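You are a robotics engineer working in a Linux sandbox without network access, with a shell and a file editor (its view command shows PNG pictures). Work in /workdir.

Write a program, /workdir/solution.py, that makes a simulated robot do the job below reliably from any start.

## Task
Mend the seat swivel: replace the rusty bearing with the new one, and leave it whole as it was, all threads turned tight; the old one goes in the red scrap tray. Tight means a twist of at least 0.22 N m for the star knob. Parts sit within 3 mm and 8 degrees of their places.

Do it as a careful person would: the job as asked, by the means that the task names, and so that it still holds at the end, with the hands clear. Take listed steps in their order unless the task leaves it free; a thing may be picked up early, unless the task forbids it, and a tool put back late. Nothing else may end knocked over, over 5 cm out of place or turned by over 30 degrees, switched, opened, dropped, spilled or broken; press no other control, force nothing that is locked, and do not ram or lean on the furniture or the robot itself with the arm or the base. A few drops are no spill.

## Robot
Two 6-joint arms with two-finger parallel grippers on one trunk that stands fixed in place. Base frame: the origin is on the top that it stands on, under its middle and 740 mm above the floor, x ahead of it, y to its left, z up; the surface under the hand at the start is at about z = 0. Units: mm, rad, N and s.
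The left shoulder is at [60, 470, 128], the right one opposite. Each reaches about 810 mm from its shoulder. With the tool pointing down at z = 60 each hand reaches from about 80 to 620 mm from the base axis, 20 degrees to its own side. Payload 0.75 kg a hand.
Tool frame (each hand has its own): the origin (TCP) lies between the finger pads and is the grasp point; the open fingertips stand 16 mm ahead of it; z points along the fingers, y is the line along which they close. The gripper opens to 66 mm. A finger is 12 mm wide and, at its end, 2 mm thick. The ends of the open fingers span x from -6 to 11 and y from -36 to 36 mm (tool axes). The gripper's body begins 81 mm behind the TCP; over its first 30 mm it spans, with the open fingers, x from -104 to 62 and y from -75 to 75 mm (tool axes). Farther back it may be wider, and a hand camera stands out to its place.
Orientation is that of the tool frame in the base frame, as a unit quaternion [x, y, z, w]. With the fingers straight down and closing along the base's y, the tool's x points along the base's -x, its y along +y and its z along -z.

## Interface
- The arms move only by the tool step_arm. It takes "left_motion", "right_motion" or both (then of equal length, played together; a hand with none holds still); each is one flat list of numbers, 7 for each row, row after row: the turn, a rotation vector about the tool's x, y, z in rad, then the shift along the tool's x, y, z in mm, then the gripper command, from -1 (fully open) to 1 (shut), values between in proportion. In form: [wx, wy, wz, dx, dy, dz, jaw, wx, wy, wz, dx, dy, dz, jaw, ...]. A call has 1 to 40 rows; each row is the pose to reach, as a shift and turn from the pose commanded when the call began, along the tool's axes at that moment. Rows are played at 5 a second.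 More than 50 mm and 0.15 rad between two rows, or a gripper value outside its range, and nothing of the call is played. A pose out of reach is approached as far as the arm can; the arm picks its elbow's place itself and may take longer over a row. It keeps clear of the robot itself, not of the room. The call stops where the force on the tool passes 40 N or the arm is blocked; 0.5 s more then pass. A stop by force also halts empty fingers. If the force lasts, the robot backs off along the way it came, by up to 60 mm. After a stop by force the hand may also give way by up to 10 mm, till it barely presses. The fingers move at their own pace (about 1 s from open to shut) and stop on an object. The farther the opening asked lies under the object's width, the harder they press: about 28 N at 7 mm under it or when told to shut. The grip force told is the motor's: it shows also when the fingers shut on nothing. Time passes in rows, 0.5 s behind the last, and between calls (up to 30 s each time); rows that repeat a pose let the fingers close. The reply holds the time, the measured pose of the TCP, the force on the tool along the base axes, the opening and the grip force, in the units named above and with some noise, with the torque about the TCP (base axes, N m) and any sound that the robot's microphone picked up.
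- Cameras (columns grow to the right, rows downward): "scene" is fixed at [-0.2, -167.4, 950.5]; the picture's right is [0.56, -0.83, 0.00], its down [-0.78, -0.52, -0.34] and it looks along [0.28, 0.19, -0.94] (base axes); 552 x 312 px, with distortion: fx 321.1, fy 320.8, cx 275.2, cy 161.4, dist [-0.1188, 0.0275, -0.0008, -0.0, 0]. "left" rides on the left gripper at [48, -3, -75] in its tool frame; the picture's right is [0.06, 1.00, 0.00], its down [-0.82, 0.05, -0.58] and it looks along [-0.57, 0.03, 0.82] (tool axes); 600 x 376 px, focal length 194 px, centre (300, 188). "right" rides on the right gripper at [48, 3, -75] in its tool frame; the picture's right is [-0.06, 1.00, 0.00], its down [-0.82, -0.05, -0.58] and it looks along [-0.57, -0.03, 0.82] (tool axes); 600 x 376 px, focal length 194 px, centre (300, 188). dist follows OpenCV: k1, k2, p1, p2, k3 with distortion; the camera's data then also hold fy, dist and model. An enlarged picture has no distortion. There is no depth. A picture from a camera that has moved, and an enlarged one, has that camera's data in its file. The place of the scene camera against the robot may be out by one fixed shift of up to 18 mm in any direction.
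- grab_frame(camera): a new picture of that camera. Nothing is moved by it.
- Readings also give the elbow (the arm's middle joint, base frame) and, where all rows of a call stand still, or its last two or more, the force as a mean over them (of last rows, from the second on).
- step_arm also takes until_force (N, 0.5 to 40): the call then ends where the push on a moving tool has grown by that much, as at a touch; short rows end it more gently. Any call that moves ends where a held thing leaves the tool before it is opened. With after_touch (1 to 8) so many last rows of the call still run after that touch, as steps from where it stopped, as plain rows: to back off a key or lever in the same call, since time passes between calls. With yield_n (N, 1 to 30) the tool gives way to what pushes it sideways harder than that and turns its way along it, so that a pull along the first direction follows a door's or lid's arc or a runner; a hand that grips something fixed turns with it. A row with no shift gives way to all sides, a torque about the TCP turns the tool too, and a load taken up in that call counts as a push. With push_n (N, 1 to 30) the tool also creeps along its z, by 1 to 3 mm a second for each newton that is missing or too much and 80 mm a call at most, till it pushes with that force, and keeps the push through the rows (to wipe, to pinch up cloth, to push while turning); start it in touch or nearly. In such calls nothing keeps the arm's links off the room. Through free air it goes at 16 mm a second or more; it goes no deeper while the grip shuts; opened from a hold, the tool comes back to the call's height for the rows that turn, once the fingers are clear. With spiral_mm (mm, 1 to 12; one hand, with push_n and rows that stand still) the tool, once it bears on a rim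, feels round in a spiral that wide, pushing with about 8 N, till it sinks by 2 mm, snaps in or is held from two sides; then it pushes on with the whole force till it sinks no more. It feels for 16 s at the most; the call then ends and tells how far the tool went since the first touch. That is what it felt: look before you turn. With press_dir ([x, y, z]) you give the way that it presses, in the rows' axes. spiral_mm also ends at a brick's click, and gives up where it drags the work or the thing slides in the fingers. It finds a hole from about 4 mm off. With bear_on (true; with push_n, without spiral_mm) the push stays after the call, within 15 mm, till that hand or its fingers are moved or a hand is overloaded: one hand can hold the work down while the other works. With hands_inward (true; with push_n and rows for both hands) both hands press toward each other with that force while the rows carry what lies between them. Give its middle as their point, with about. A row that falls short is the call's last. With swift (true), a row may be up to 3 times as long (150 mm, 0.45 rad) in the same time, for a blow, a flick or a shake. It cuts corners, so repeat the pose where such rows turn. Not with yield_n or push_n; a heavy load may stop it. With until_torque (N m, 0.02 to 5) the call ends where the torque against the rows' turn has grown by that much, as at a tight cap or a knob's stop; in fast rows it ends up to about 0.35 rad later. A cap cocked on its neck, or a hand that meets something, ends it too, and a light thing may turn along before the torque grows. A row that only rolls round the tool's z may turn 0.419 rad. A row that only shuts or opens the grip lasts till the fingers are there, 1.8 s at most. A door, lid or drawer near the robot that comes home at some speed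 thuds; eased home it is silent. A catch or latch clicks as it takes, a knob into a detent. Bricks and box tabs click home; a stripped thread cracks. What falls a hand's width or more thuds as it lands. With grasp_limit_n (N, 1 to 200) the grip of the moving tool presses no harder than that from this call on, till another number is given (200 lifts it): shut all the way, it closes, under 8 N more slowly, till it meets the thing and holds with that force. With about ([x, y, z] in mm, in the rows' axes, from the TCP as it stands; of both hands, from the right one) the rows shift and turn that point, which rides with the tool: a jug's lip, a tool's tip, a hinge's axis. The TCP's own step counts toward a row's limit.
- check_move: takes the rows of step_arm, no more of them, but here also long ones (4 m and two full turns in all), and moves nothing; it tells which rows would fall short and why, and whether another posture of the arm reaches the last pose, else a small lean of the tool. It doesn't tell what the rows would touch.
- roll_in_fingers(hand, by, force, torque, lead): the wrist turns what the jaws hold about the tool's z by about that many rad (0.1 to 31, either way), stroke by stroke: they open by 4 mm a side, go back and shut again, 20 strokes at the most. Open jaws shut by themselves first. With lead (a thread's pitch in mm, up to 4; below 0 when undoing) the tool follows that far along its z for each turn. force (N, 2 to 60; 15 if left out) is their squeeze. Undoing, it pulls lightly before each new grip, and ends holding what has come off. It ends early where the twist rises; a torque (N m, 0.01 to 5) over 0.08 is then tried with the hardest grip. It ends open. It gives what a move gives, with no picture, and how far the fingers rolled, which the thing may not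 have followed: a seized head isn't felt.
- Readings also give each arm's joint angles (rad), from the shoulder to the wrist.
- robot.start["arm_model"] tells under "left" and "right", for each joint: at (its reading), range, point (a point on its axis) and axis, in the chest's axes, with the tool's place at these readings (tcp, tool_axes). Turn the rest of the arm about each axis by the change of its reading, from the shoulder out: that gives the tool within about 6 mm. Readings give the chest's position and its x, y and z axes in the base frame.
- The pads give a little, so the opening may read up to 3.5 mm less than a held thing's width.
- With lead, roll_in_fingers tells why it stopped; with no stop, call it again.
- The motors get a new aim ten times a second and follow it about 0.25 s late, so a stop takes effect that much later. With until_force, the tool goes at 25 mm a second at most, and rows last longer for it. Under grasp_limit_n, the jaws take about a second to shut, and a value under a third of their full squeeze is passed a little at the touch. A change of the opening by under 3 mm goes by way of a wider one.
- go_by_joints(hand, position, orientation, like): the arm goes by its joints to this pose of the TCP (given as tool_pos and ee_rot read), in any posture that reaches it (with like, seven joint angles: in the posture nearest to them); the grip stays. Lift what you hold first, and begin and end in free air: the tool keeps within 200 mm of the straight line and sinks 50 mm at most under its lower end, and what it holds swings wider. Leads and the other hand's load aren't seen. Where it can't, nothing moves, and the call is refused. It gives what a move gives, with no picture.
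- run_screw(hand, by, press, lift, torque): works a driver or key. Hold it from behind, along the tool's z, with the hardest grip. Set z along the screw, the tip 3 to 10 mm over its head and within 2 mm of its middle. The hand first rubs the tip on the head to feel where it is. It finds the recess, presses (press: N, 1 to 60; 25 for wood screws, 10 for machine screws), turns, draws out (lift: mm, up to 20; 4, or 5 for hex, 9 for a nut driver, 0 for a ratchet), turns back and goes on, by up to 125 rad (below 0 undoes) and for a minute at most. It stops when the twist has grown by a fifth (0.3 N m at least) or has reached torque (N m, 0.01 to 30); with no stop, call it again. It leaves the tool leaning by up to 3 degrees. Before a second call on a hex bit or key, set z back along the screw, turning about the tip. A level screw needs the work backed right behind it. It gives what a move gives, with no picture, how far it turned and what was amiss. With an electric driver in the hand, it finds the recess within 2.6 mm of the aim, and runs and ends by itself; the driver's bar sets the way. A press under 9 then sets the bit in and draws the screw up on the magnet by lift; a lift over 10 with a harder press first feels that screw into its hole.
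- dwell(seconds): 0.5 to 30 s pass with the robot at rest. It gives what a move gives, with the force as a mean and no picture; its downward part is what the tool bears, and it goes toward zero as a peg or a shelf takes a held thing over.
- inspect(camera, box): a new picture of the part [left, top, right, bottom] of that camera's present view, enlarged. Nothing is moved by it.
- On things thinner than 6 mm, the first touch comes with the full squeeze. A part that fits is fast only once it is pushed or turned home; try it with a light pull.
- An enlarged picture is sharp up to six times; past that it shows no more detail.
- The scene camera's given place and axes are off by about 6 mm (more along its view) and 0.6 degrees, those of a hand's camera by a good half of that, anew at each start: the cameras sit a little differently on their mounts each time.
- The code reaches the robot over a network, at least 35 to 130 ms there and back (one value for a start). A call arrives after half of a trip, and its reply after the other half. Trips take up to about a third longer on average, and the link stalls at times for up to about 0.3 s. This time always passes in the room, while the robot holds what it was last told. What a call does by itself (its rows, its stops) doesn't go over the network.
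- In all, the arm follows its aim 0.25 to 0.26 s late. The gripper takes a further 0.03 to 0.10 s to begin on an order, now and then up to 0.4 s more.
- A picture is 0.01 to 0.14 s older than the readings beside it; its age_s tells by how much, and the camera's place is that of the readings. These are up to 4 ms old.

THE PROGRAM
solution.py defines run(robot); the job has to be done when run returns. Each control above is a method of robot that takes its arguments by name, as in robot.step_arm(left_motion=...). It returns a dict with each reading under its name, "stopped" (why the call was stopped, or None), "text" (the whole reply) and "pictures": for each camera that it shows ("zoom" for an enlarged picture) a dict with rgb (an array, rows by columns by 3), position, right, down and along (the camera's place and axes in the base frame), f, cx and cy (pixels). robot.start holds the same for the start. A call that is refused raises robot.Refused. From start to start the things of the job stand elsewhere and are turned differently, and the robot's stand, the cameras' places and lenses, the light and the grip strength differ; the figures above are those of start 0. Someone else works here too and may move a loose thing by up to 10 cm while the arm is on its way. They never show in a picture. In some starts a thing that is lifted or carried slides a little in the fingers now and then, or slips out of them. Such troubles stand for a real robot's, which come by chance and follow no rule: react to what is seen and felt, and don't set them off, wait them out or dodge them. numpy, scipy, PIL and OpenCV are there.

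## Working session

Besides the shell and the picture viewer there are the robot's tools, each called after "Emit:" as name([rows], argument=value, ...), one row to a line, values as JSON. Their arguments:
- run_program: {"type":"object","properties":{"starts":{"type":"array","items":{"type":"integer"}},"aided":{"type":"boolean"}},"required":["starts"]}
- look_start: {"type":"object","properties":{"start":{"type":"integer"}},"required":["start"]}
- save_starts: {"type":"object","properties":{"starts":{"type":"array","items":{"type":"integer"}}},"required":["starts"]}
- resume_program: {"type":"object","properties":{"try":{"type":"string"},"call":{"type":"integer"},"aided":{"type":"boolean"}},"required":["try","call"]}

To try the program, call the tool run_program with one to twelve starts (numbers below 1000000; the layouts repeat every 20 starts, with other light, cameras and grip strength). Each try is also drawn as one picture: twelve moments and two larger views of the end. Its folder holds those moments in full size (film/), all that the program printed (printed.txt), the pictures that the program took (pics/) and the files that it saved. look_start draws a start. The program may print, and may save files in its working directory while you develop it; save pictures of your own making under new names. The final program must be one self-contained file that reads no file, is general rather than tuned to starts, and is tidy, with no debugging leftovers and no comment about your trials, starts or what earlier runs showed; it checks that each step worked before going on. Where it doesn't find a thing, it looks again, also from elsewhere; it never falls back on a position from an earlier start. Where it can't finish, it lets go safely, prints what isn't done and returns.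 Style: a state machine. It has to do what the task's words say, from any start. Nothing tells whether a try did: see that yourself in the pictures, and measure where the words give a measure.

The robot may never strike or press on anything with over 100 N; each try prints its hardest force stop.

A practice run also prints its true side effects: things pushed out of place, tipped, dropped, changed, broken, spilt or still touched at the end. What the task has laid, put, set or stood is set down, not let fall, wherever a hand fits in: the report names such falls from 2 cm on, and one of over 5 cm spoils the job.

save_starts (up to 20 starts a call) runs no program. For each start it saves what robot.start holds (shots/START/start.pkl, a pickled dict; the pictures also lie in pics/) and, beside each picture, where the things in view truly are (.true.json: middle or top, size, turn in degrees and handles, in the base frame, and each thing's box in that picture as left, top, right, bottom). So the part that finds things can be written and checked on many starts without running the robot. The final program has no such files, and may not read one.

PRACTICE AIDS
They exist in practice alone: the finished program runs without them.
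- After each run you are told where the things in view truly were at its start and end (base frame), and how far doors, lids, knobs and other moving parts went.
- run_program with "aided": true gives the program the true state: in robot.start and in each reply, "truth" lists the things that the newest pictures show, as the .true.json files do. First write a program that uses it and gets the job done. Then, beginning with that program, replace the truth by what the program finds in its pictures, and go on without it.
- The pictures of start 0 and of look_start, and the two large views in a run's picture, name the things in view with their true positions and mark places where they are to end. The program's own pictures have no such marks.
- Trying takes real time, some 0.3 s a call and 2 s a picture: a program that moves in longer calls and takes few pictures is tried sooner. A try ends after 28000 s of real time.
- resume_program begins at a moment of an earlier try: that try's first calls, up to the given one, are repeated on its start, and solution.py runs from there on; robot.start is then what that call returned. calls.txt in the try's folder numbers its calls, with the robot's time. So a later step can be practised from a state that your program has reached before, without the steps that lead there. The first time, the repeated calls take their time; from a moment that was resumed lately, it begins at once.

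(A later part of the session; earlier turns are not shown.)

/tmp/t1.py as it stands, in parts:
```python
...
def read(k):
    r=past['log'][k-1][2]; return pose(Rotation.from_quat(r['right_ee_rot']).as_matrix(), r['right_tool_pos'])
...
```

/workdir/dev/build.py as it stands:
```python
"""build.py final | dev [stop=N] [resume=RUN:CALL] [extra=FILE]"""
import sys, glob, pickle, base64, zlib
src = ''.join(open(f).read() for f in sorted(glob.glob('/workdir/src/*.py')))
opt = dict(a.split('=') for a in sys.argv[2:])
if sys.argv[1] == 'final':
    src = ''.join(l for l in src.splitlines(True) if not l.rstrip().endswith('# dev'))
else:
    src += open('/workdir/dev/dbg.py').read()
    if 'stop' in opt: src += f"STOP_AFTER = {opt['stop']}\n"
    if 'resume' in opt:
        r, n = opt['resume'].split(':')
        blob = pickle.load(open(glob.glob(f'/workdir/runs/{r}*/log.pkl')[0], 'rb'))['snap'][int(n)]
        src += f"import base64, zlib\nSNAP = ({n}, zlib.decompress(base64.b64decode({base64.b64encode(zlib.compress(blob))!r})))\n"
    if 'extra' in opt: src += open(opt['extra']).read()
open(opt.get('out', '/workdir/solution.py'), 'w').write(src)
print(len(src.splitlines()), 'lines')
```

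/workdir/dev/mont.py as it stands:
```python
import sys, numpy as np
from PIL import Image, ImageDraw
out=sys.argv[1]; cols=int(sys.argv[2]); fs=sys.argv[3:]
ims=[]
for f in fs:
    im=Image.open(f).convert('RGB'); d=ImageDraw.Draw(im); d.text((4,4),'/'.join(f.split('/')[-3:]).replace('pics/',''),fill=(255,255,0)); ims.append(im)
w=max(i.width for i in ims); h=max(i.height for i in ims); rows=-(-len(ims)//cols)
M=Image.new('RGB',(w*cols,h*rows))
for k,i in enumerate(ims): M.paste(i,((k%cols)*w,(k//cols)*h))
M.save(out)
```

```bash
cd /workdir && python dev/build.py dev stop=8 && python -c "import ast;ast.parse(open('solution.py').read())" && cat dev/dbg.py && cp -r src dev/src_025
```

```text
1793 lines


# ---- development harness
import pickle as _pk, os as _os, time as _time, traceback as _tb, sys as _sys, types as _types, io as _io
np.set_printoptions(precision=2, suppress=True, linewidth=200)
_LOG = []; _SNAP = {}; _TXT = []; _OUT = ['.']; _N = [0]; _BASE = [0]
_mod = _types.ModuleType('devmod'); _sys.modules['devmod'] = _mod
for _k, _v in list(globals().items()):
    if isinstance(_v, type) and _v.__module__ == Job.__module__ and _k != 'Job':
        _v.__module__ = 'devmod'; setattr(_mod, _k, _v)
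Job.__module__ = 'devmod'; _mod.Job = Job
def _n(): return len(_LOG) + _BASE[0]
def say(*a):
    _TXT.append(' '.join([f'[{_n()}]'] + [str(x) for x in a]))
def show(name, pic, fit, *extra):
    _N[0] += 1
    im = (np.clip(pic.rgb / 255, 0, 1) ** .7 * 255).astype(np.uint8)[:, :, ::-1].copy()
    if len(fit.marks):
        for q, h in zip(*fit.marks[:2]): cv2.circle(im, tuple(int(v) for v in np.round(q)), 1, (0, 255, 255) if h else (0, 0, 255), -1)
    cv2.putText(im, f'c{_n()} {name} {fit.found}/{fit.sought}', (4, 370), 0, .5, (255, 255, 0), 1)
    cv2.imwrite(f'{_OUT[0]}/f{_n():04d}_{_N[0]:03d}_{name.replace(" ", "_")}.jpg', im, [cv2.IMWRITE_JPEG_QUALITY, 85])
    say('  see', name, f'{fit.found}/{fit.sought}={fit.share:.2f}', *extra)
class _P(_pk.Pickler):
    def persistent_id(s, o): return 'robot' if isinstance(o, _Rec) else 'view' if isinstance(o, np.ndarray) and o.ndim == 3 and o.shape[0] > 300 else None
def enter(job, state):
    say('STATE', state.__name__, job.part.name if job.part else '', job.bound, job.arm.side if job.arm else '', 't', _TIME[0])
    b = _io.BytesIO(); _P(b).dump((job, state.__name__)); _SNAP[_n()] = b.getvalue()
    if _SET[0] > STOP_AFTER or len(_LOG) > MAX_CALLS: raise _End()
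_TIME = [0]; _SET = [0]; MAX_CALLS = 1100
def _pack(r):
    r = dict(r)
    r['pictures'] = {k: {**p, 'rgb': cv2.imencode('.png', np.asarray(p['rgb']))[1]} for k, p in (r.get('pictures') or {}).items()}
    return r
def _unpack(r):
    r = dict(r)
    r['pictures'] = {k: {**p, 'rgb': cv2.imdecode(p['rgb'], 1)} for k, p in r['pictures'].items()}
    return r
class _End(BaseException): pass
_STD = ('stops so far', 'time', 'left_', 'right_', 'chest', 'left joints', 'right joints', 'taken')
class _Rec:
    def __init__(s, robot, past=None):
        s.robot = robot; s.past = past
        s.start = _unpack(past['start']) if past else robot.start
        s.Refused = robot.Refused if robot else type('Refused', (Exception,), {})
        s.first = _pack(s.start)
    def __getattr__(s, name):
        def f(**kw):
            if len(_LOG) > MAX_CALLS + 100: raise _End()
            if s.robot is None:
                n = _n() - s.past['base']
                if n >= len(s.past['log']): raise _End()
                nm, _, r = s.past['log'][n]
                if nm != name: say('REPLAY DIVERGES', nm, name); raise _End()
                _LOG.append((nm, kw, r)); r = _unpack(r)
            else:
                try: r = getattr(s.robot, name)(**kw)
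                except s.Refused as e: say('REFUSED', name, e); raise
                _LOG.append((name, kw, _pack(r)))
            _TIME[0] = r.get('time', _TIME[0])
            extra = [l for l in r['text'].split('\n') if l and not l.startswith(_STD) and 'times; it has' not in l]
            if extra or r['stopped']: say('  >>', name, {k: v for k, v in kw.items() if 'motion' not in k}, r['stopped'], '|', ' | '.join(extra))
            return r
        return f
_print = print
def print(*a):
    _SET[0] += str(a[0]).startswith('Setback')
    say('PRINT', *a); _print(f'[{_n()}]', *a)
def _load(blob, rec):
    u = _pk.Unpickler(_io.BytesIO(blob)); u.persistent_load = lambda k: rec if k == 'robot' else None
    return u.load()
def _go_on(job, state, robot):
    while state is not None:
        enter(job, state)
        state = job.step(state, robot.Refused)
    print('left to do:', job.left_to_do())
_run = run
def run(robot, past=None, at=None):
    rec = _Rec(robot, past); t0 = _time.time()
    try:
        if SNAP is not None or at is not None:
            _BASE[0], blob = (at, past['snap'][at]) if at is not None else SNAP
            job, name = _load(blob, rec); job.patience = PATIENCE; _upgrade(job)
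            _go_on(job, HOOK(job, name), rec)
        else: _run(rec)
    except _End: say('END')
    except Exception: print(_tb.format_exc(), 'CRASH')
    print('real', round(_time.time() - t0), 'cpu', round(_time.process_time()), 'sim', _TIME[0], 'pics', sum(1 for l in _LOG if l[2]['pictures']))
    open(_OUT[0] + '/say.txt', 'w').write('\n'.join(_TXT) + '\n')
    if robot is not None: _pk.dump({'start': rec.first, 'log': _LOG, 'snap': _SNAP, 'base': _BASE[0]}, open('log.pkl', 'wb'))
class Knob: pass
Knob.__module__ = 'devmod'; _mod.Knob = Knob
def _upgrade(job):
    if hasattr(job.old, 'fallen'): return
    new = dict(old=make_bearing(job.old.name, job.old.tints), new=make_bearing(job.new.name, job.new.tints), spider=make_spider(), collar=make_collar(), knob=make_knob(), tray=make_tray())
    swap = {id(getattr(job, k)): v for k, v in new.items()}
    for k, v in new.items():
        v.frame = getattr(job, k).frame
    job.stack = [swap[id(p)] for p in job.stack]; job.wanted = [swap[id(p)] for p in job.wanted]
    if job.part is not None: job.part = swap[id(job.part)]
    for k, v in new.items(): setattr(job, k, v)
def HOOK(job, name): return getattr(job, name)
SNAP = None
STOP_AFTER = 99
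```

Emit:
run_program(starts=[11,46,51,55,56,57,58,59,60,62,64,69])

```text
start 11: the program ran to its end; ended at 308 s after 219 calls; force stops 0; side effects: sw spider is still touched; picture: runs/025_start11/film.png
truly, at the start (base frame, mm): new bearing middle [246.0, 164.0, 8.0], turned -126.0 degrees; seat spider middle [349.0, -11.0, 86.0], turned -90.0 degrees; brass collar middle [349.0, -11.0, 105.0], turned -90.0 degrees; star knob middle [349.0, -12.0, 121.0], turned -90.0 degrees; rusty bearing middle [349.0, -11.0, 64.0], turned -90.0 degrees; scrap top [382.0, -239.0, 4.0], turned -74.0 degrees; swivel stand middle [349.0, -11.0, 60.0], turned -90.0 degrees; red scrap tray middle [382.0, -239.0, 15.0], turned -74.0 degrees; leaflet middle [622.0, -9.0, 133.0], turned -91.0 degrees
truly, at the end (base frame, mm): new bearing middle [246.0, 164.0, 8.0], turned -126.0 degrees; seat spider middle [165.0, -147.0, 57.0], turned -115.0 degrees; brass collar middle [198.0, 103.0, 5.0], turned -71.0 degrees; star knob middle [172.0, 2.0, 12.0], turned -109.0 degrees; rusty bearing middle [349.0, -11.0, 64.0], turned -90.0 degrees; scrap top [382.0, -239.0, 4.0], turned -74.0 degrees; swivel stand middle [349.0, -11.0, 60.0], turned -90.0 degrees; red scrap tray middle [382.0, -239.0, 15.0], turned -74.0 degrees; yellow duster middle [278.0, 478.0, 25.0], its own corners [[383.0, 517.0, 5.0], [330.0, 433.0, 29.0], [223.0, 416.0, 39.0], [223.0, 545.0, 61.0]], 21% lying open; cloth tub middle [389.0, 474.0, 40.0], turned -90.0 degrees; green cloth middle [478.0, 483.0, 34.0], its own corners [[509.0, 480.0, 5.0], [454.0, 398.0, 7.0], [545.0, 405.0, 53.0], [494.0, 580.0, 62.0]], 26% lying open; care tray middle [379.0, -356.0, -233.0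], turned -90.0 degrees
truly, parts that move: spares box right side turns from 90 (shut) to 0 (open) degrees: 0 at the start, 0 to 0 on the way, 0 at the end
[138] Setback: the star knob does not get down
[217] Setback: the spider does not get down
[219] Setback: there is no room for the spider
[219] Setback: there is no room for the spider
[219] Setback: there is no room for the spider
[219] Setback: there is no room for the spider
[219] Setback: there is no room for the spider
[219] Setback: there is no room for the spider
[219] Setback: there is no room for the spider
[219] real 283 cpu 24 sim 308.2 pics 56

start 46: the program ran to its end; ended at 762 s after 525 calls; force stops 0; side effects: none; picture: runs/025_start46/film.png
truly, at the start (base frame, mm): new bearing middle [363.0, 293.0, 8.0], turned -116.0 degrees; seat spider middle [349.0, -11.0, 86.0], turned -90.0 degrees; brass collar middle [349.0, -11.0, 105.0], turned -90.0 degrees; star knob middle [349.0, -12.0, 121.0], turned -90.0 degrees; rusty bearing middle [349.0, -11.0, 64.0], turned -90.0 degrees; scrap top [331.0, -266.0, 4.0], turned -102.0 degrees; swivel stand middle [349.0, -11.0, 60.0], turned -90.0 degrees; red scrap tray middle [331.0, -266.0, 15.0], turned -102.0 degrees; leaflet middle [617.0, -23.0, 133.0], turned -87.0 degrees; yellow duster middle [278.0, 478.0, 25.0], its own corners [[383.0, 517.0, 5.0], [330.0, 433.0, 29.0], [223.0, 416.0, 39.0], [223.0, 545.0, 61.0]], 21% lying open
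truly, at the end (base frame, mm): new bearing middle [350.0, -12.0, 64.0], turned 132.0 degrees; seat spider middle [350.0, -11.0, 86.0], turned -90.0 degrees; brass collar middle [350.0, -11.0, 105.0], turned -99.0 degrees; star knob middle [350.0, -11.0, 121.0], turned 20.0 degrees; rusty bearing middle [327.0, -260.0, 12.0], turned -168.0 degrees; scrap top [331.0, -266.0, 4.0], turned -102.0 degrees; red scrap tray middle [331.0, -266.0, 15.0], turned -102.0 degrees; yellow duster middle [278.0, 478.0, 25.0], its own corners [[383.0, 517.0, 5.0], [330.0, 433.0, 29.0], [223.0, 416.0, 39.0], [223.0, 545.0, 61.0]], 21% lying open; cloth tub middle [389.0, 474.0, 40.0], turned -90.0 degrees; green cloth middle [478.0, 483.0, 34.0], its own corners [[509.0, 480.0, 5.0], [454.0, 398.0, 7.0], [545.0, 405.0, 53.0], [494.0, 580.0, 62.0]], 26% lying open; swivel stand middle [349.0, -11.0, 60.0], turned -90.0 degrees; orange t-shirt middle [407.0, -629.0, 44.0], its own corners (two of the hem, then the upper outer ends) [[414.0, -723.0, 3.0], [388.0, -618.0, 2.0], [533.0, -709.0, 12.0], [347.0, -697.0, 1.0]], the middle of its top edge [438.0, -519.0, 4.0], 12% lying open
[525] The swivel is mended.
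[525] real 645 cpu 43 sim 761.9 pics 112

start 51: the program ran to its end; ended at 703 s after 510 calls; force stops 0; side effects: none; picture: runs/025_start51/film.png
truly, at the start (base frame, mm): new bearing middle [246.0, 164.0, 8.0], turned -126.0 degrees; seat spider middle [349.0, -11.0, 86.0], turned -90.0 degrees; brass collar middle [349.0, -11.0, 105.0], turned -90.0 degrees; star knob middle [349.0, -12.0, 121.0], turned -90.0 degrees; rusty bearing middle [349.0, -11.0, 64.0], turned -90.0 degrees; scrap top [382.0, -239.0, 4.0], turned -74.0 degrees; swivel stand middle [349.0, -11.0, 60.0], turned -90.0 degrees; red scrap tray middle [382.0, -239.0, 15.0], turned -74.0 degrees; leaflet middle [622.0, -9.0, 133.0], turned -91.0 degrees; yellow duster middle [278.0, 478.0, 25.0], its own corners [[383.0, 517.0, 5.0], [331.0, 433.0, 29.0], [223.0, 416.0, 39.0], [223.0, 545.0, 61.0]], 21% lying open
truly, at the end (base frame, mm): new bearing middle [350.0, -12.0, 64.0], turned -126.0 degrees; seat spider middle [350.0, -12.0, 86.0], turned -91.0 degrees; brass collar middle [350.0, -10.0, 105.0], turned -94.0 degrees; star knob middle [351.0, -11.0, 121.0], turned 22.0 degrees; rusty bearing middle [382.0, -241.0, 12.0], turned -113.0 degrees; scrap top [381.0, -240.0, 4.0], turned -75.0 degrees; yellow duster middle [278.0, 478.0, 25.0], its own corners [[383.0, 517.0, 5.0], [331.0, 433.0, 29.0], [223.0, 416.0, 39.0], [223.0, 545.0, 61.0]], 21% lying open; red scrap tray middle [381.0, -240.0, 15.0], turned -75.0 degrees; cloth tub middle [389.0, 474.0, 40.0], turned -90.0 degrees; green cloth middle [478.0, 483.0, 34.0], its own corners [[509.0, 479.0, 5.0], [455.0, 398.0, 7.0], [545.0, 405.0, 53.0], [495.0, 580.0, 62.0]], 26% lying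 open; swivel stand middle [350.0, -11.0, 60.0], turned -91.0 degrees; orange t-shirt middle [406.0, -629.0, 44.0], its own corners (two of the hem, then the upper outer ends) [[414.0, -723.0, 3.0], [388.0, -619.0, 2.0], [533.0, -710.0, 12.0], [347.0, -697.0, 1.0]], the middle of its top edge [438.0, -519.0, 4.0], 12% lying open
[154] Setback: the brass collar does not get down
[165] Setback: the brass collar does not get down
[175] Setback: the brass collar does not get down
[510] The swivel is mended.
[510] real 611 cpu 43 sim 702.6 pics 121

start 55: the program ran to its end; ended at 782 s after 523 calls; force stops 0; side effects: none; picture: runs/025_start55/film.png
truly, at the start (base frame, mm): new bearing middle [348.0, 132.0, 8.0], turned -168.0 degrees; seat spider middle [349.0, -11.0, 86.0], turned -90.0 degrees; brass collar middle [349.0, -11.0, 105.0], turned -90.0 degrees; star knob middle [349.0, -12.0, 121.0], turned -90.0 degrees; rusty bearing middle [349.0, -11.0, 64.0], turned -90.0 degrees; scrap top [317.0, -261.0, 4.0], turned -96.0 degrees; red scrap tray middle [317.0, -261.0, 15.0], turned -96.0 degrees; swivel stand middle [349.0, -11.0, 60.0], turned -90.0 degrees; leaflet middle [631.0, 1.0, 133.0], turned -84.0 degrees
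truly, at the end (base frame, mm): new bearing middle [349.0, -12.0, 64.0], turned -176.0 degrees; seat spider middle [349.0, -10.0, 86.0], turned -90.0 degrees; brass collar middle [349.0, -10.0, 105.0], turned -102.0 degrees; star knob middle [350.0, -11.0, 121.0], turned 21.0 degrees; rusty bearing middle [319.0, -264.0, 12.0], turned -139.0 degrees; scrap top [317.0, -261.0, 4.0], turned -96.0 degrees; red scrap tray middle [317.0, -261.0, 15.0], turned -96.0 degrees; yellow duster middle [278.0, 478.0, 25.0], its own corners [[383.0, 517.0, 5.0], [331.0, 433.0, 29.0], [223.0, 416.0, 39.0], [223.0, 545.0, 61.0]], 21% lying open; cloth tub middle [389.0, 474.0, 40.0], turned -90.0 degrees; green cloth middle [478.0, 483.0, 34.0], its own corners [[509.0, 479.0, 5.0], [455.0, 398.0, 7.0], [545.0, 405.0, 53.0], [495.0, 580.0, 62.0]], 26% lying open; swivel stand middle [349.0, -11.0, 60.0], turned -90.0 degrees; orange t-shirt middle [406.0, -629.0, 44.0], its own corners (two of the hem, then the upper outer ends) [[414.0, -723.0, 3.0], [388.0, -619.0, 2.0], [533.0, -710.0, 12.0], [347.0, -697.0, 1.0]], the middle of its top edge [438.0, -519.0, 4.0], 12% lying open
[523] The swivel is mended.
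[523] real 668 cpu 46 sim 781.8 pics 117

start 56: the program ran to its end; ended at 722 s after 506 calls; force stops 0; side effects: none; picture: runs/025_start56/film.png
truly, at the start (base frame, mm): new bearing middle [266.0, 201.0, 8.0], turned 63.0 degrees; seat spider middle [349.0, 39.0, 86.0], turned -90.0 degrees; brass collar middle [349.0, 39.0, 105.0], turned -90.0 degrees; star knob middle [349.0, 38.0, 121.0], turned -90.0 degrees; rusty bearing middle [349.0, 39.0, 64.0], turned -90.0 degrees; scrap top [384.0, -204.0, 4.0], turned -103.0 degrees; swivel stand middle [349.0, 39.0, 60.0], turned -90.0 degrees; red scrap tray middle [384.0, -204.0, 15.0], turned -103.0 degrees; leaflet middle [636.0, 77.0, 133.0], turned -94.0 degrees; yellow duster middle [278.0, 528.0, 25.0], its own corners [[382.0, 567.0, 5.0], [330.0, 483.0, 29.0], [223.0, 466.0, 39.0], [223.0, 595.0, 61.0]], 21% lying open; cloth tub middle [389.0, 524.0, 40.0], turned -90.0 degrees
truly, at the end (base frame, mm): new bearing middle [349.0, 39.0, 64.0], turned 55.0 degrees; seat spider middle [349.0, 39.0, 86.0], turned -90.0 degrees; brass collar middle [350.0, 39.0, 105.0], turned -88.0 degrees; star knob middle [350.0, 40.0, 121.0], turned 55.0 degrees; rusty bearing middle [384.0, -221.0, 12.0], turned -169.0 degrees; scrap top [382.0, -210.0, 4.0], turned -103.0 degrees; red scrap tray middle [382.0, -210.0, 15.0], turned -103.0 degrees; yellow duster middle [278.0, 528.0, 25.0], its own corners [[382.0, 567.0, 5.0], [330.0, 483.0, 29.0], [223.0, 466.0, 39.0], [223.0, 595.0, 61.0]], 21% lying open; orange t-shirt middle [407.0, -579.0, 44.0], its own corners (two of the hem, then the upper outer ends) [[414.0, -673.0, 3.0], [388.0, -568.0, 2.0], [533.0, -659.0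, 12.0], [347.0, -647.0, 1.0]], the middle of its top edge [438.0, -469.0, 4.0], 12% lying open; cloth tub middle [389.0, 524.0, 40.0], turned -90.0 degrees; swivel stand middle [349.0, 39.0, 60.0], turned -90.0 degrees; green cloth middle [478.0, 533.0, 34.0], its own corners [[509.0, 530.0, 5.0], [454.0, 448.0, 7.0], [545.0, 455.0, 53.0], [494.0, 630.0, 62.0]], 26% lying open; yoke jig middle [657.0, -361.0, 59.0], turned -90.0 degrees
[214] Setback: the rusty bearing is not to be seen on the post
[506] The swivel is mended.
[506] real 630 cpu 46 sim 721.9 pics 116

start 57: the program ran to its end; ended at 732 s after 513 calls; force stops 0; side effects: none; picture: runs/025_start57/film.png
truly, at the start (base frame, mm): new bearing middle [380.0, 110.0, 8.0], turned 98.0 degrees; seat spider middle [349.0, -11.0, 86.0], turned -90.0 degrees; brass collar middle [349.0, -11.0, 105.0], turned -90.0 degrees; star knob middle [349.0, -12.0, 121.0], turned -90.0 degrees; rusty bearing middle [349.0, -11.0, 64.0], turned -90.0 degrees; scrap top [371.0, -252.0, 4.0], turned -76.0 degrees; swivel stand middle [349.0, -11.0, 60.0], turned -90.0 degrees; red scrap tray middle [371.0, -252.0, 15.0], turned -76.0 degrees; leaflet middle [637.0, 17.0, 133.0], turned -94.0 degrees
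truly, at the end (base frame, mm): new bearing middle [350.0, -11.0, 64.0], turned 88.0 degrees; seat spider middle [349.0, -10.0, 86.0], turned -90.0 degrees; brass collar middle [349.0, -10.0, 105.0], turned -101.0 degrees; star knob middle [350.0, -10.0, 121.0], turned 22.0 degrees; rusty bearing middle [372.0, -251.0, 12.0], turned -113.0 degrees; scrap top [371.0, -251.0, 4.0], turned -76.0 degrees; yellow duster middle [278.0, 478.0, 25.0], its own corners [[383.0, 517.0, 5.0], [331.0, 433.0, 29.0], [223.0, 416.0, 39.0], [223.0, 545.0, 61.0]], 21% lying open; red scrap tray middle [371.0, -251.0, 15.0], turned -76.0 degrees; cloth tub middle [389.0, 474.0, 40.0], turned -90.0 degrees; green cloth middle [478.0, 483.0, 34.0], its own corners [[509.0, 479.0, 5.0], [455.0, 398.0, 7.0], [545.0, 405.0, 53.0], [495.0, 580.0, 62.0]], 26% lying open; swivel stand middle [349.0, -11.0, 60.0], turned -90.0 degrees; orange t-shirt middle [406.0, -629.0, 44.0], its own corners (two of the hem, then the upper outer ends) [[414.0, -723.0, 3.0], [388.0, -619.0, 2.0], [533.0, -710.0, 12.0], [347.0, -697.0, 1.0]], the middle of its top edge [438.0, -519.0, 4.0], 12% lying open
[513] The swivel is mended.
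[513] real 629 cpu 44 sim 732.0 pics 112

start 58: the program ran to its end; ended at 711 s after 494 calls; force stops 0; side effects: none; picture: runs/025_start58/film.png
truly, at the start (base frame, mm): new bearing middle [210.0, 144.0, 8.0], turned -44.0 degrees; seat spider middle [349.0, -11.0, 86.0], turned -90.0 degrees; brass collar middle [349.0, -11.0, 105.0], turned -90.0 degrees; star knob middle [349.0, -12.0, 121.0], turned -90.0 degrees; rusty bearing middle [349.0, -11.0, 64.0], turned -90.0 degrees; scrap top [316.0, -258.0, 4.0], turned -108.0 degrees; swivel stand middle [349.0, -11.0, 60.0], turned -90.0 degrees; red scrap tray middle [316.0, -258.0, 15.0], turned -108.0 degrees; leaflet middle [614.0, -7.0, 133.0], turned -84.0 degrees
truly, at the end (base frame, mm): new bearing middle [349.0, -12.0, 64.0], turned -38.0 degrees; seat spider middle [349.0, -10.0, 86.0], turned -90.0 degrees; brass collar middle [350.0, -10.0, 105.0], turned -101.0 degrees; star knob middle [350.0, -10.0, 121.0], turned 26.0 degrees; rusty bearing middle [319.0, -254.0, 12.0], turned -165.0 degrees; scrap top [316.0, -258.0, 4.0], turned -108.0 degrees; red scrap tray middle [316.0, -258.0, 15.0], turned -108.0 degrees; yellow duster middle [278.0, 478.0, 25.0], its own corners [[383.0, 517.0, 5.0], [331.0, 433.0, 29.0], [223.0, 416.0, 39.0], [223.0, 545.0, 61.0]], 21% lying open; cloth tub middle [389.0, 474.0, 40.0], turned -90.0 degrees; green cloth middle [478.0, 483.0, 34.0], its own corners [[509.0, 479.0, 5.0], [455.0, 398.0, 7.0], [545.0, 405.0, 53.0], [495.0, 580.0, 62.0]], 26% lying open; orange t-shirt middle [406.0, -629.0, 44.0], its own corners (two of the hem, then the upper outer ends) [[414.0, -723.0, 3.0], [388.0, -619.0, 2.0], [533.0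, -710.0, 12.0], [347.0, -697.0, 1.0]], the middle of its top edge [438.0, -519.0, 4.0], 12% lying open; swivel stand middle [349.0, -11.0, 60.0], turned -90.0 degrees
[494] The swivel is mended.
[494] real 613 cpu 44 sim 710.5 pics 110

start 59: the program ran to its end; ended at 709 s after 492 calls; force stops 0; side effects: none; picture: runs/025_start59/film.png
truly, at the start (base frame, mm): new bearing middle [345.0, 180.0, 8.0], turned -180.0 degrees; seat spider middle [349.0, 39.0, 86.0], turned -90.0 degrees; brass collar middle [349.0, 39.0, 105.0], turned -90.0 degrees; star knob middle [349.0, 38.0, 121.0], turned -90.0 degrees; rusty bearing middle [349.0, 39.0, 64.0], turned -90.0 degrees; scrap top [343.0, -190.0, 4.0], turned -60.0 degrees; swivel stand middle [349.0, 39.0, 60.0], turned -90.0 degrees; red scrap tray middle [343.0, -190.0, 15.0], turned -60.0 degrees; leaflet middle [645.0, 44.0, 133.0], turned -88.0 degrees
truly, at the end (base frame, mm): new bearing middle [349.0, 38.0, 64.0], turned 169.0 degrees; seat spider middle [350.0, 39.0, 86.0], turned -90.0 degrees; brass collar middle [349.0, 38.0, 105.0], turned -78.0 degrees; star knob middle [350.0, 40.0, 121.0], turned 45.0 degrees; rusty bearing middle [344.0, -188.0, 12.0], turned -109.0 degrees; scrap top [344.0, -190.0, 4.0], turned -60.0 degrees; red scrap tray middle [344.0, -190.0, 15.0], turned -60.0 degrees; yellow duster middle [278.0, 528.0, 25.0], its own corners [[382.0, 567.0, 5.0], [330.0, 483.0, 29.0], [223.0, 466.0, 39.0], [223.0, 595.0, 61.0]], 21% lying open; cloth tub middle [389.0, 524.0, 40.0], turned -90.0 degrees; orange t-shirt middle [407.0, -579.0, 44.0], its own corners (two of the hem, then the upper outer ends) [[414.0, -673.0, 3.0], [388.0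, -568.0, 2.0], [533.0, -659.0, 12.0], [347.0, -647.0, 1.0]], the middle of its top edge [438.0, -469.0, 4.0], 12% lying open; swivel stand middle [349.0, 39.0, 60.0], turned -90.0 degrees; green cloth middle [478.0, 533.0, 34.0], its own corners [[509.0, 530.0, 5.0], [454.0, 448.0, 7.0], [545.0, 455.0, 53.0], [494.0, 630.0, 62.0]], 26% lying open; yoke jig middle [657.0, -361.0, 59.0], turned -90.0 degrees
[492] The swivel is mended.
[492] real 627 cpu 44 sim 708.8 pics 111

start 60: the program ran to its end; ended at 776 s after 510 calls; force stops 0; side effects: none; picture: runs/025_start60/film.png
truly, at the start (base frame, mm): new bearing middle [274.0, 179.0, 8.0], turned -180.0 degrees; seat spider middle [349.0, -11.0, 86.0], turned -90.0 degrees; brass collar middle [349.0, -11.0, 105.0], turned -90.0 degrees; star knob middle [349.0, -12.0, 121.0], turned -90.0 degrees; rusty bearing middle [349.0, -11.0, 64.0], turned -90.0 degrees; scrap top [315.0, -278.0, 4.0], turned -117.0 degrees; swivel stand middle [349.0, -11.0, 60.0], turned -90.0 degrees; red scrap tray middle [315.0, -278.0, 15.0], turned -117.0 degrees; leaflet middle [645.0, -19.0, 133.0], turned -88.0 degrees
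truly, at the end (base frame, mm): new bearing middle [350.0, -11.0, 64.0], turned -179.0 degrees; seat spider middle [349.0, -10.0, 86.0], turned -90.0 degrees; brass collar middle [349.0, -11.0, 105.0], turned -86.0 degrees; star knob middle [350.0, -10.0, 121.0], turned 17.0 degrees; rusty bearing middle [311.0, -277.0, 12.0], turned -168.0 degrees; scrap top [315.0, -279.0, 4.0], turned -117.0 degrees; red scrap tray middle [315.0, -279.0, 15.0], turned -117.0 degrees; yellow duster middle [278.0, 478.0, 25.0], its own corners [[383.0, 517.0, 5.0], [330.0, 433.0, 29.0], [223.0, 416.0, 39.0], [223.0, 545.0, 61.0]], 21% lying open; cloth tub middle [389.0, 474.0, 40.0], turned -90.0 degrees; green cloth middle [478.0, 483.0, 34.0], its own corners [[509.0, 480.0, 5.0], [454.0, 398.0, 7.0], [545.0, 405.0, 53.0], [494.0, 580.0, 62.0]], 26% lying open; swivel stand middle [349.0, -11.0, 60.0], turned -90.0 degrees; orange t-shirt middle [407.0, -629.0, 44.0], its own corners (two of the hem, then the upper outer ends) [[414.0, -723.0, 3.0], [388.0, -618.0, 2.0], [533.0, -709.0, 12.0], [347.0, -697.0, 1.0]], the middle of its top edge [438.0, -519.0, 4.0], 12% lying open
[146] Setback: the brass collar is not to be seen on the post
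[510] The swivel is mended.
[510] real 680 cpu 45 sim 775.6 pics 117

start 62: the program ran to its end; ended at 758 s after 521 calls; force stops 0; side effects: none; picture: runs/025_start62/film.png
truly, at the start (base frame, mm): new bearing middle [216.0, 119.0, 8.0], turned 134.0 degrees; seat spider middle [349.0, -11.0, 86.0], turned -90.0 degrees; brass collar middle [349.0, -11.0, 105.0], turned -90.0 degrees; star knob middle [349.0, -12.0, 121.0], turned -90.0 degrees; rusty bearing middle [349.0, -11.0, 64.0], turned -90.0 degrees; scrap top [334.0, -232.0, 4.0], turned -107.0 degrees; red scrap tray middle [334.0, -232.0, 15.0], turned -107.0 degrees; swivel stand middle [349.0, -11.0, 60.0], turned -90.0 degrees; leaflet middle [616.0, 7.0, 133.0], turned -89.0 degrees
truly, at the end (base frame, mm): new bearing middle [349.0, -12.0, 64.0], turned 137.0 degrees; seat spider middle [349.0, -10.0, 86.0], turned -90.0 degrees; brass collar middle [349.0, -10.0, 105.0], turned -96.0 degrees; star knob middle [350.0, -11.0, 121.0], turned 8.0 degrees; rusty bearing middle [331.0, -228.0, 12.0], turned -134.0 degrees; scrap top [334.0, -232.0, 4.0], turned -107.0 degrees; red scrap tray middle [334.0, -232.0, 15.0], turned -107.0 degrees; yellow duster middle [278.0, 478.0, 25.0], its own corners [[383.0, 517.0, 5.0], [331.0, 433.0, 29.0], [223.0, 416.0, 39.0], [223.0, 545.0, 61.0]], 21% lying open; cloth tub middle [389.0, 474.0, 40.0], turned -90.0 degrees; green cloth middle [478.0, 483.0, 34.0], its own corners [[509.0, 479.0, 5.0], [455.0, 398.0, 7.0], [545.0, 405.0, 53.0], [495.0, 580.0, 62.0]], 26% lying open; orange t-shirt middle [406.0, -629.0, 44.0], its own corners (two of the hem, then the upper outer ends) [[414.0, -723.0, 3.0], [388.0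, -619.0, 2.0], [533.0, -710.0, 12.0], [347.0, -697.0, 1.0]], the middle of its top edge [438.0, -519.0, 4.0], 12% lying open; swivel stand middle [349.0, -11.0, 60.0], turned -90.0 degrees; yoke jig middle [657.0, -411.0, 59.0], turned -90.0 degrees
[301] Setback: the arm was stopped
[521] The swivel is mended.
[521] real 682 cpu 60 sim 758.1 pics 115

start 64: the program ran to its end; ended at 626 s after 493 calls; force stops 0; side effects: none; picture: runs/025_start64/film.png
truly, at the start (base frame, mm): new bearing middle [225.0, 12.0, 8.0], turned 80.0 degrees; seat spider middle [349.0, -11.0, 86.0], turned -90.0 degrees; brass collar middle [349.0, -11.0, 105.0], turned -90.0 degrees; star knob middle [349.0, -12.0, 121.0], turned -90.0 degrees; rusty bearing middle [349.0, -11.0, 64.0], turned -90.0 degrees; scrap top [388.0, -241.0, 4.0], turned -64.0 degrees; cloth tub middle [389.0, 474.0, 40.0], turned -90.0 degrees; green cloth middle [478.0, 483.0, 34.0], its own corners [[509.0, 480.0, 5.0], [454.0, 398.0, 7.0], [545.0, 405.0, 53.0], [494.0, 580.0, 62.0]], 26% lying open; yellow duster middle [278.0, 478.0, 25.0], its own corners [[383.0, 517.0, 5.0], [330.0, 433.0, 29.0], [223.0, 416.0, 39.0], [223.0, 545.0, 61.0]], 21% lying open; red scrap tray middle [388.0, -241.0, 15.0], turned -64.0 degrees; swivel stand middle [349.0, -11.0, 60.0], turned -90.0 degrees; leaflet middle [628.0, -34.0, 133.0], turned -91.0 degrees
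truly, at the end (base frame, mm): new bearing middle [225.0, 12.0, 8.0], turned 80.0 degrees; seat spider middle [349.0, -11.0, 86.0], turned -90.0 degrees; brass collar middle [349.0, -11.0, 105.0], turned -90.0 degrees; star knob middle [349.0, -12.0, 121.0], turned -90.0 degrees; rusty bearing middle [349.0, -11.0, 64.0], turned -90.0 degrees; scrap top [388.0, -241.0, 4.0], turned -64.0 degrees; red scrap tray middle [388.0, -241.0, 15.0], turned -64.0 degrees; swivel stand middle [349.0, -11.0, 60.0], turned -90.0 degrees; yellow duster middle [278.0, 478.0, 25.0], its own corners [[383.0, 517.0, 5.0], [330.0, 433.0, 29.0], [223.0, 416.0, 39.0], [223.0, 545.0, 61.0]], 21% lying open; cloth tub middle [389.0, 474.0, 40.0], turned -90.0 degrees
[46] Setback: the stand is not to be seen
[99] Setback: the scrap tray is not to be seen
[155] Setback: the scrap tray is not to be seen
[211] Setback: the scrap tray is not to be seen
[267] Setback: the scrap tray is not to be seen
[323] Setback: the scrap tray is not to be seen
[380] Setback: the scrap tray is not to be seen
[437] Setback: the scrap tray is not to be seen
[493] Setback: the scrap tray is not to be seen
[493] real 603 cpu 149 sim 625.6 pics 217

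start 69: the program ran to its end; ended at 787 s after 550 calls; force stops 0; side effects: none; picture: runs/025_start69/film.png
truly, at the start (base frame, mm): new bearing middle [239.0, 138.0, 8.0], turned -140.0 degrees; seat spider middle [349.0, -11.0, 86.0], turned -90.0 degrees; brass collar middle [349.0, -11.0, 105.0], turned -90.0 degrees; star knob middle [349.0, -12.0, 121.0], turned -90.0 degrees; rusty bearing middle [349.0, -11.0, 64.0], turned -90.0 degrees; scrap top [318.0, -282.0, 4.0], turned -109.0 degrees; swivel stand middle [349.0, -11.0, 60.0], turned -90.0 degrees; red scrap tray middle [318.0, -282.0, 15.0], turned -109.0 degrees; leaflet middle [624.0, 12.0, 133.0], turned -92.0 degrees
truly, at the end (base frame, mm): new bearing middle [350.0, -12.0, 64.0], turned -134.0 degrees; seat spider middle [349.0, -11.0, 86.0], turned -90.0 degrees; brass collar middle [350.0, -11.0, 105.0], turned -98.0 degrees; star knob middle [350.0, -10.0, 121.0], turned 50.0 degrees; rusty bearing middle [316.0, -282.0, 12.0], turned -168.0 degrees; scrap top [318.0, -282.0, 4.0], turned -109.0 degrees; red scrap tray middle [318.0, -282.0, 15.0], turned -109.0 degrees; yellow duster middle [278.0, 478.0, 25.0], its own corners [[383.0, 517.0, 5.0], [331.0, 433.0, 29.0], [223.0, 416.0, 39.0], [223.0, 545.0, 61.0]], 21% lying open; cloth tub middle [389.0, 474.0, 40.0], turned -90.0 degrees; green cloth middle [478.0, 483.0, 34.0], its own corners [[509.0, 479.0, 5.0], [455.0, 398.0, 7.0], [545.0, 405.0, 53.0], [495.0, 580.0, 62.0]], 26% lying open; orange t-shirt middle [406.0, -629.0, 44.0], its own corners (two of the hem, then the upper outer ends) [[414.0, -723.0, 3.0], [388.0, -619.0, 2.0], [533.0, -710.0, 12.0], [347.0, -697.0, 1.0]],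 the middle of its top edge [438.0, -519.0, 4.0], 12% lying open; swivel stand middle [349.0, -11.0, 60.0], turned -90.0 degrees; yoke jig middle [657.0, -411.0, 59.0], turned -90.0 degrees
[541] Setback: the star knob does not sit in its place
[550] The swivel is mended.
[550] real 716 cpu 49 sim 787.2 pics 122
```

```bash
cd /workdir && awk -F'[][]' '$2>=122 && $2<=150' runs/025_start11/say.txt | cut -c1-220; echo ......; awk -F'[][]' '$2>=195' runs/025_start11/say.txt | cut -c1-220 | head -50
```

```text
[124]   pull 1.0 -4.1
[125]   pull 2.7 -4.9
[126]   pull 6.4 -3.8
[126] STATE lift star knob table right t 180.1
[128]   see star knob 161/170=0.95 z 138.5 tint [0.05 0.  ] off [ 0.16  0.25 -0.3 ] [ 0.65 -0.37 -1.67]
[129]   see stand 177/182=0.97
[129] sight right innov [-0.17  1.07  0.18] [ 1.35 -1.06 -0.39] left [ 1.07  0.21 -0.06] J6 -2.78
[129] STATE carry star knob table right t 181.7
[129] aim star knob table 0.0 [ 290. -280.    0.]
[134]   see star knob 158/169=0.93 z 93.0 tint [ 0.05 -0.07] off [-0.05 -0.13 -0.05] [-0.5   0.19  0.13]
[134] STATE lay star knob table right t 192.7
[136]   lower 10.6 [1.18 0.7 ] push 9.4 7.9 [-0.7  0.3 11.4]
[137]   lower 7.9 [2.31 2.26] push 9.7 20.1 [-5.1 -4.6 23.6]
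[138]   see star knob 157/168=0.93 z 10.2 tint [ 0.05 -0.05] off [ 0.42 -0.86  2.36] [-1.98 -0.98 -0.77]
[138] PRINT Setback: the star knob does not get down
[138] STATE recover star knob table right t 197.7
[140] STATE carry star knob table right t 201.0
[140] aim star knob table 0.0 [190.   0.   0.]
[144]   see star knob 162/168=0.96 z 90.1 tint [ 0.07 -0.01] off [-0.08 -0.23  0.24] [-0.21 -0.21 -0.11]
[144] STATE lay star knob table right t 206.2
[146]   lower 12.8 [-1.84  1.94] push 4.8 0.1 [0.7 1.7 3.6]
[147]   lower 4.0 [-0.99  0.83] push 4.2 -0.1 [-0.1  1.6  3.4]
[148]   lower 1.4 [0.44 0.36] push 3.3 -0.2 [0.  1.  3.2]
[149]   lower 0.4 [0.59 0.78] push 9.6 5.4 [-0.1  1.6  8.8]
[150]   lower 0.4 [0.73 0.87] push 11.0 7.1 [ 1.1  1.  10.6]
......
[195]   see stand 250/257=0.97
[195] sight right innov [ 0.25 -0.19 -0.58] [0.35 0.17 1.32] left [-0.   -0.06  0.08] J6 -0.61
[196]   see spider 498/516=0.97 z 71.9 tint [0.25 0.14] off [ 0.    0.29 -0.07] [-0.44  0.03  0.09]
[198]   see stand 242/248=0.98
[198] sight right innov [ 0.02 -0.14 -0.02] [-0.3  -0.1  -0.31] left [-0.08 -0.01 -0.09] J6 -0.62
[199]   see spider 469/485=0.97 z 72.2 tint [0.25 0.15] off [ 0.05 -0.04  0.23] [-0.35  0.04 -0.07]
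[199] STATE grasp spider table right t 276.4
[202] settle 2 [ 0.19 -0.21  0.03] [ 0.72  0.4  -0.17] push 4.8
[203] shut spider 39.6 [ 0.92 -0.11 -1.02]
[203] STATE lift spider table right t 285.8
[206]   see spider 374/382=0.98 z 135.3 tint [0.24 0.14] off [-0.12 -0.51 -0.12] [-0.37 -0.09  0.47]
[207]   see stand 194/194=1.00
[207] SURPRISE 6.87427054906974 1.1917038011485384
[209]   see stand 198/198=1.00
[209] SURPRISE 7.2770673065317375 1.1937900052212793
[209] sight right innov [-0.11  0.72  0.12] [-0.12 -0.96 -7.21] left [ 0.38 -1.45  0.27] J6 -0.6
[209] STATE carry spider table right t 293.3
[209] aim spider table 0.0 [ 195. -160.    0.]
[213]   see spider 375/383=0.98 z 95.6 tint [0.24 0.11] off [ 0.07  0.06 -0.03] [ 0.05  0.04 -0.03]
[213] STATE lay spider table right t 299.0
[215]   lower 9.4 [0.53 0.34] push 2.7 -0.1 [-0.3  1.3  2.1]
[216]   lower 8.2 [0.32 1.57] push 5.5 13.8 [-1.7 -6.  16. ]
[217]   see spider 383/385=0.99 z 8.7 tint [0.22 0.09] off [ 0.05 -0.57  0.51] [-1.01 -0.13 -0.14]
[217] PRINT Setback: the spider does not get down
[217] STATE recover spider table right t 304.8
[219] STATE carry spider table right t 308.2
[219] aim spider table inf False
[219] PRINT Setback: there is no room for the spider
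[219] STATE recover spider table right t 308.2
[219] STATE carry spider table right t 308.2
[219] aim spider table inf False
[219] PRINT Setback: there is no room for the spider
[219] STATE recover spider table right t 308.2
[219] STATE carry spider table right t 308.2
[219] aim spider table inf False
[219] PRINT Setback: there is no room for the spider
[219] STATE recover spider table right t 308.2
[219] STATE carry spider table right t 308.2
[219] aim spider table inf False
[219] PRINT Setback: there is no room for the spider
[219] STATE recover spider table right t 308.2
[219] STATE carry spider table right t 308.2
[219] aim spider table inf False
[219] PRINT Setback: there is no room for the spider
[219] STATE recover spider table right t 308.2
[219] STATE carry spider table right t 308.2
[219] aim spider table inf False
[219] PRINT Setback: there is no room for the spider
[219] STATE recover spider table right t 308.2
[219] STATE carry spider table right t 308.2
```

```bash
cd /workdir && awk -F'[][]' '$2<=75' runs/025_start64/say.txt | cut -c1-220 | head -90; ls runs/025_start64 | head -40
```

```text
[0] STATE survey  None  t 0
[1]   see fingers 296/296=1.00 [1.89 1.5  2.88]
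[2]   see find stand 34/34=1.00
[3]   see fingers 269/288=0.93 [-0.24 -2.46 -1.85]
[4]   see find stand 99/133=0.74
[4] sight left innov [  0.15   0.55 -44.83] [ 325.87 -145.29   -7.76] left [ 184.46 -111.02  -19.85] J6 -0.0
[4] sight right innov [-2.5   1.3  44.79] [154.57  14.44  15.93] left [28.56 21.06 -4.94] J6 0.87
[4] stand [359.22 -17.22  -0.  ] -132.47541653515682
[4] STATE find_things  None  t 0
[7]   see scrap tray 186/233=0.80 z 26.3 tint [0.92 0.09] off [ 0.55  1.03 26.29] [-1.72  2.67 -2.77]
[9]   see new bearing 86/261=0.33 z -19.2 tint [0.19 0.73] off [ -3.23   1.03 -19.18] [-0.05 -0.2   0.  ]
[10]   see new bearing 64/222=0.29 z 10.2 tint [0.02 0.03] off [ 4.45  8.53 10.16] [0.05 0.31 0.  ]
[12]   see new bearing 224/232=0.97 z 10.2 tint [ 0.01 -0.02] off [ 4.93 -2.84 10.24] [ 2.46 -3.48 -0.  ]
[17]   see stand 5/274=0.02
[17]   see stand 23/216=0.11
[19]   see stand 5/275=0.02
[19]   see stand 33/250=0.13
[25]   see stand 9/272=0.03
[25]   see stand 6/215=0.03
[27]   see stand 7/277=0.03
[27]   see stand 6/217=0.03
[33]   see stand 44/270=0.16
[33]   see stand 70/282=0.25
[35]   see stand 45/269=0.17
[35]   see stand 70/282=0.25
[41]   see stand 11/267=0.04
[41]   see stand 32/255=0.13
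[43]   see stand 13/277=0.05
[43]   see stand 31/254=0.12
[46] PRINT Setback: the stand is not to be seen
[46] STATE recover  None right t 59.4
[46] STATE choose  None right t 59.4
[46] STATE find_things  None right t 59.4
[47]   see scrap tray 19/195=0.10 z 5.3 tint [-0.02 -0.04] off [-1.06  2.36  5.32] [ 0.04  0.02 25.56]
[49]   see scrap tray 0/156=0.00 z -0.0 tint [-0.   -0.01] off [0. 0. 0.] [ 0.   -0.   11.46]
[53]   see scrap tray 0/64=0.00 z -0.0 tint [-0. -0.] off [0. 0. 0.] [-0.    0.   11.46]
[55]   see scrap tray 74/121=0.61 z 5.2 tint [1.03 0.09] off [-6.47 -8.84  5.22] [0.36 0.35 6.61]
[60]   see scrap tray 12/190=0.06 z 3.6 tint [-0.02 -0.04] off [-2.64 -0.62  3.58] [ -0.11   0.02 -12.78]
[66]   see scrap tray 0/135=0.00 z -0.0 tint [ 0. -0.] off [0. 0. 0.] [-0.   -0.   11.46]
[72]   see scrap tray 0/0=0.00 z -0.0 tint [0. 0.] off [13.8  7.7  0. ] [  0.    -0.   -11.46]
[74]   see scrap tray 29/202=0.14 z 3.1 tint [0.98 0.06] off [-7.53  0.12  3.05] [ -0.     0.12 -10.82]
calls.txt
f0001_001_fingers.jpg
f0002_002_find_stand.jpg
f0003_003_fingers.jpg
f0004_004_find_stand.jpg
f0007_005_scrap_tray.jpg
f0009_006_new_bearing.jpg
f0010_007_new_bearing.jpg
f0012_008_new_bearing.jpg
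f0017_009_stand.jpg
f0017_010_stand.jpg
f0019_011_stand.jpg
f0019_012_stand.jpg
f0025_013_stand.jpg
f0025_014_stand.jpg
f0027_015_stand.jpg
f0027_016_stand.jpg
f0033_017_stand.jpg
f0033_018_stand.jpg
f0035_019_stand.jpg
f0035_020_stand.jpg
f0041_021_stand.jpg
f0041_022_stand.jpg
f0043_023_stand.jpg
f0043_024_stand.jpg
f0047_025_scrap_tray.jpg
f0049_026_scrap_tray.jpg
f0053_027_scrap_tray.jpg
f0055_028_scrap_tray.jpg
f0060_029_scrap_tray.jpg
f0066_030_scrap_tray.jpg
f0072_031_scrap_tray.jpg
f0074_032_scrap_tray.jpg
f0079_033_scrap_tray.jpg
f0081_034_scrap_tray.jpg
f0086_035_scrap_tray.jpg
f0092_036_scrap_tray.jpg
f0098_037_scrap_tray.jpg
f0100_038_scrap_tray.jpg
f0102_039_scrap_tray.jpg
```

```bash
cd /workdir && python dev/mont.py v/m.png 2 runs/025_start64/f0002_002_find_stand.jpg runs/025_start64/f0004_004_find_stand.jpg runs/025_start64/f0017_009_stand.jpg runs/025_start64/f0033_017_stand.jpg
```

```text
(no output)
```

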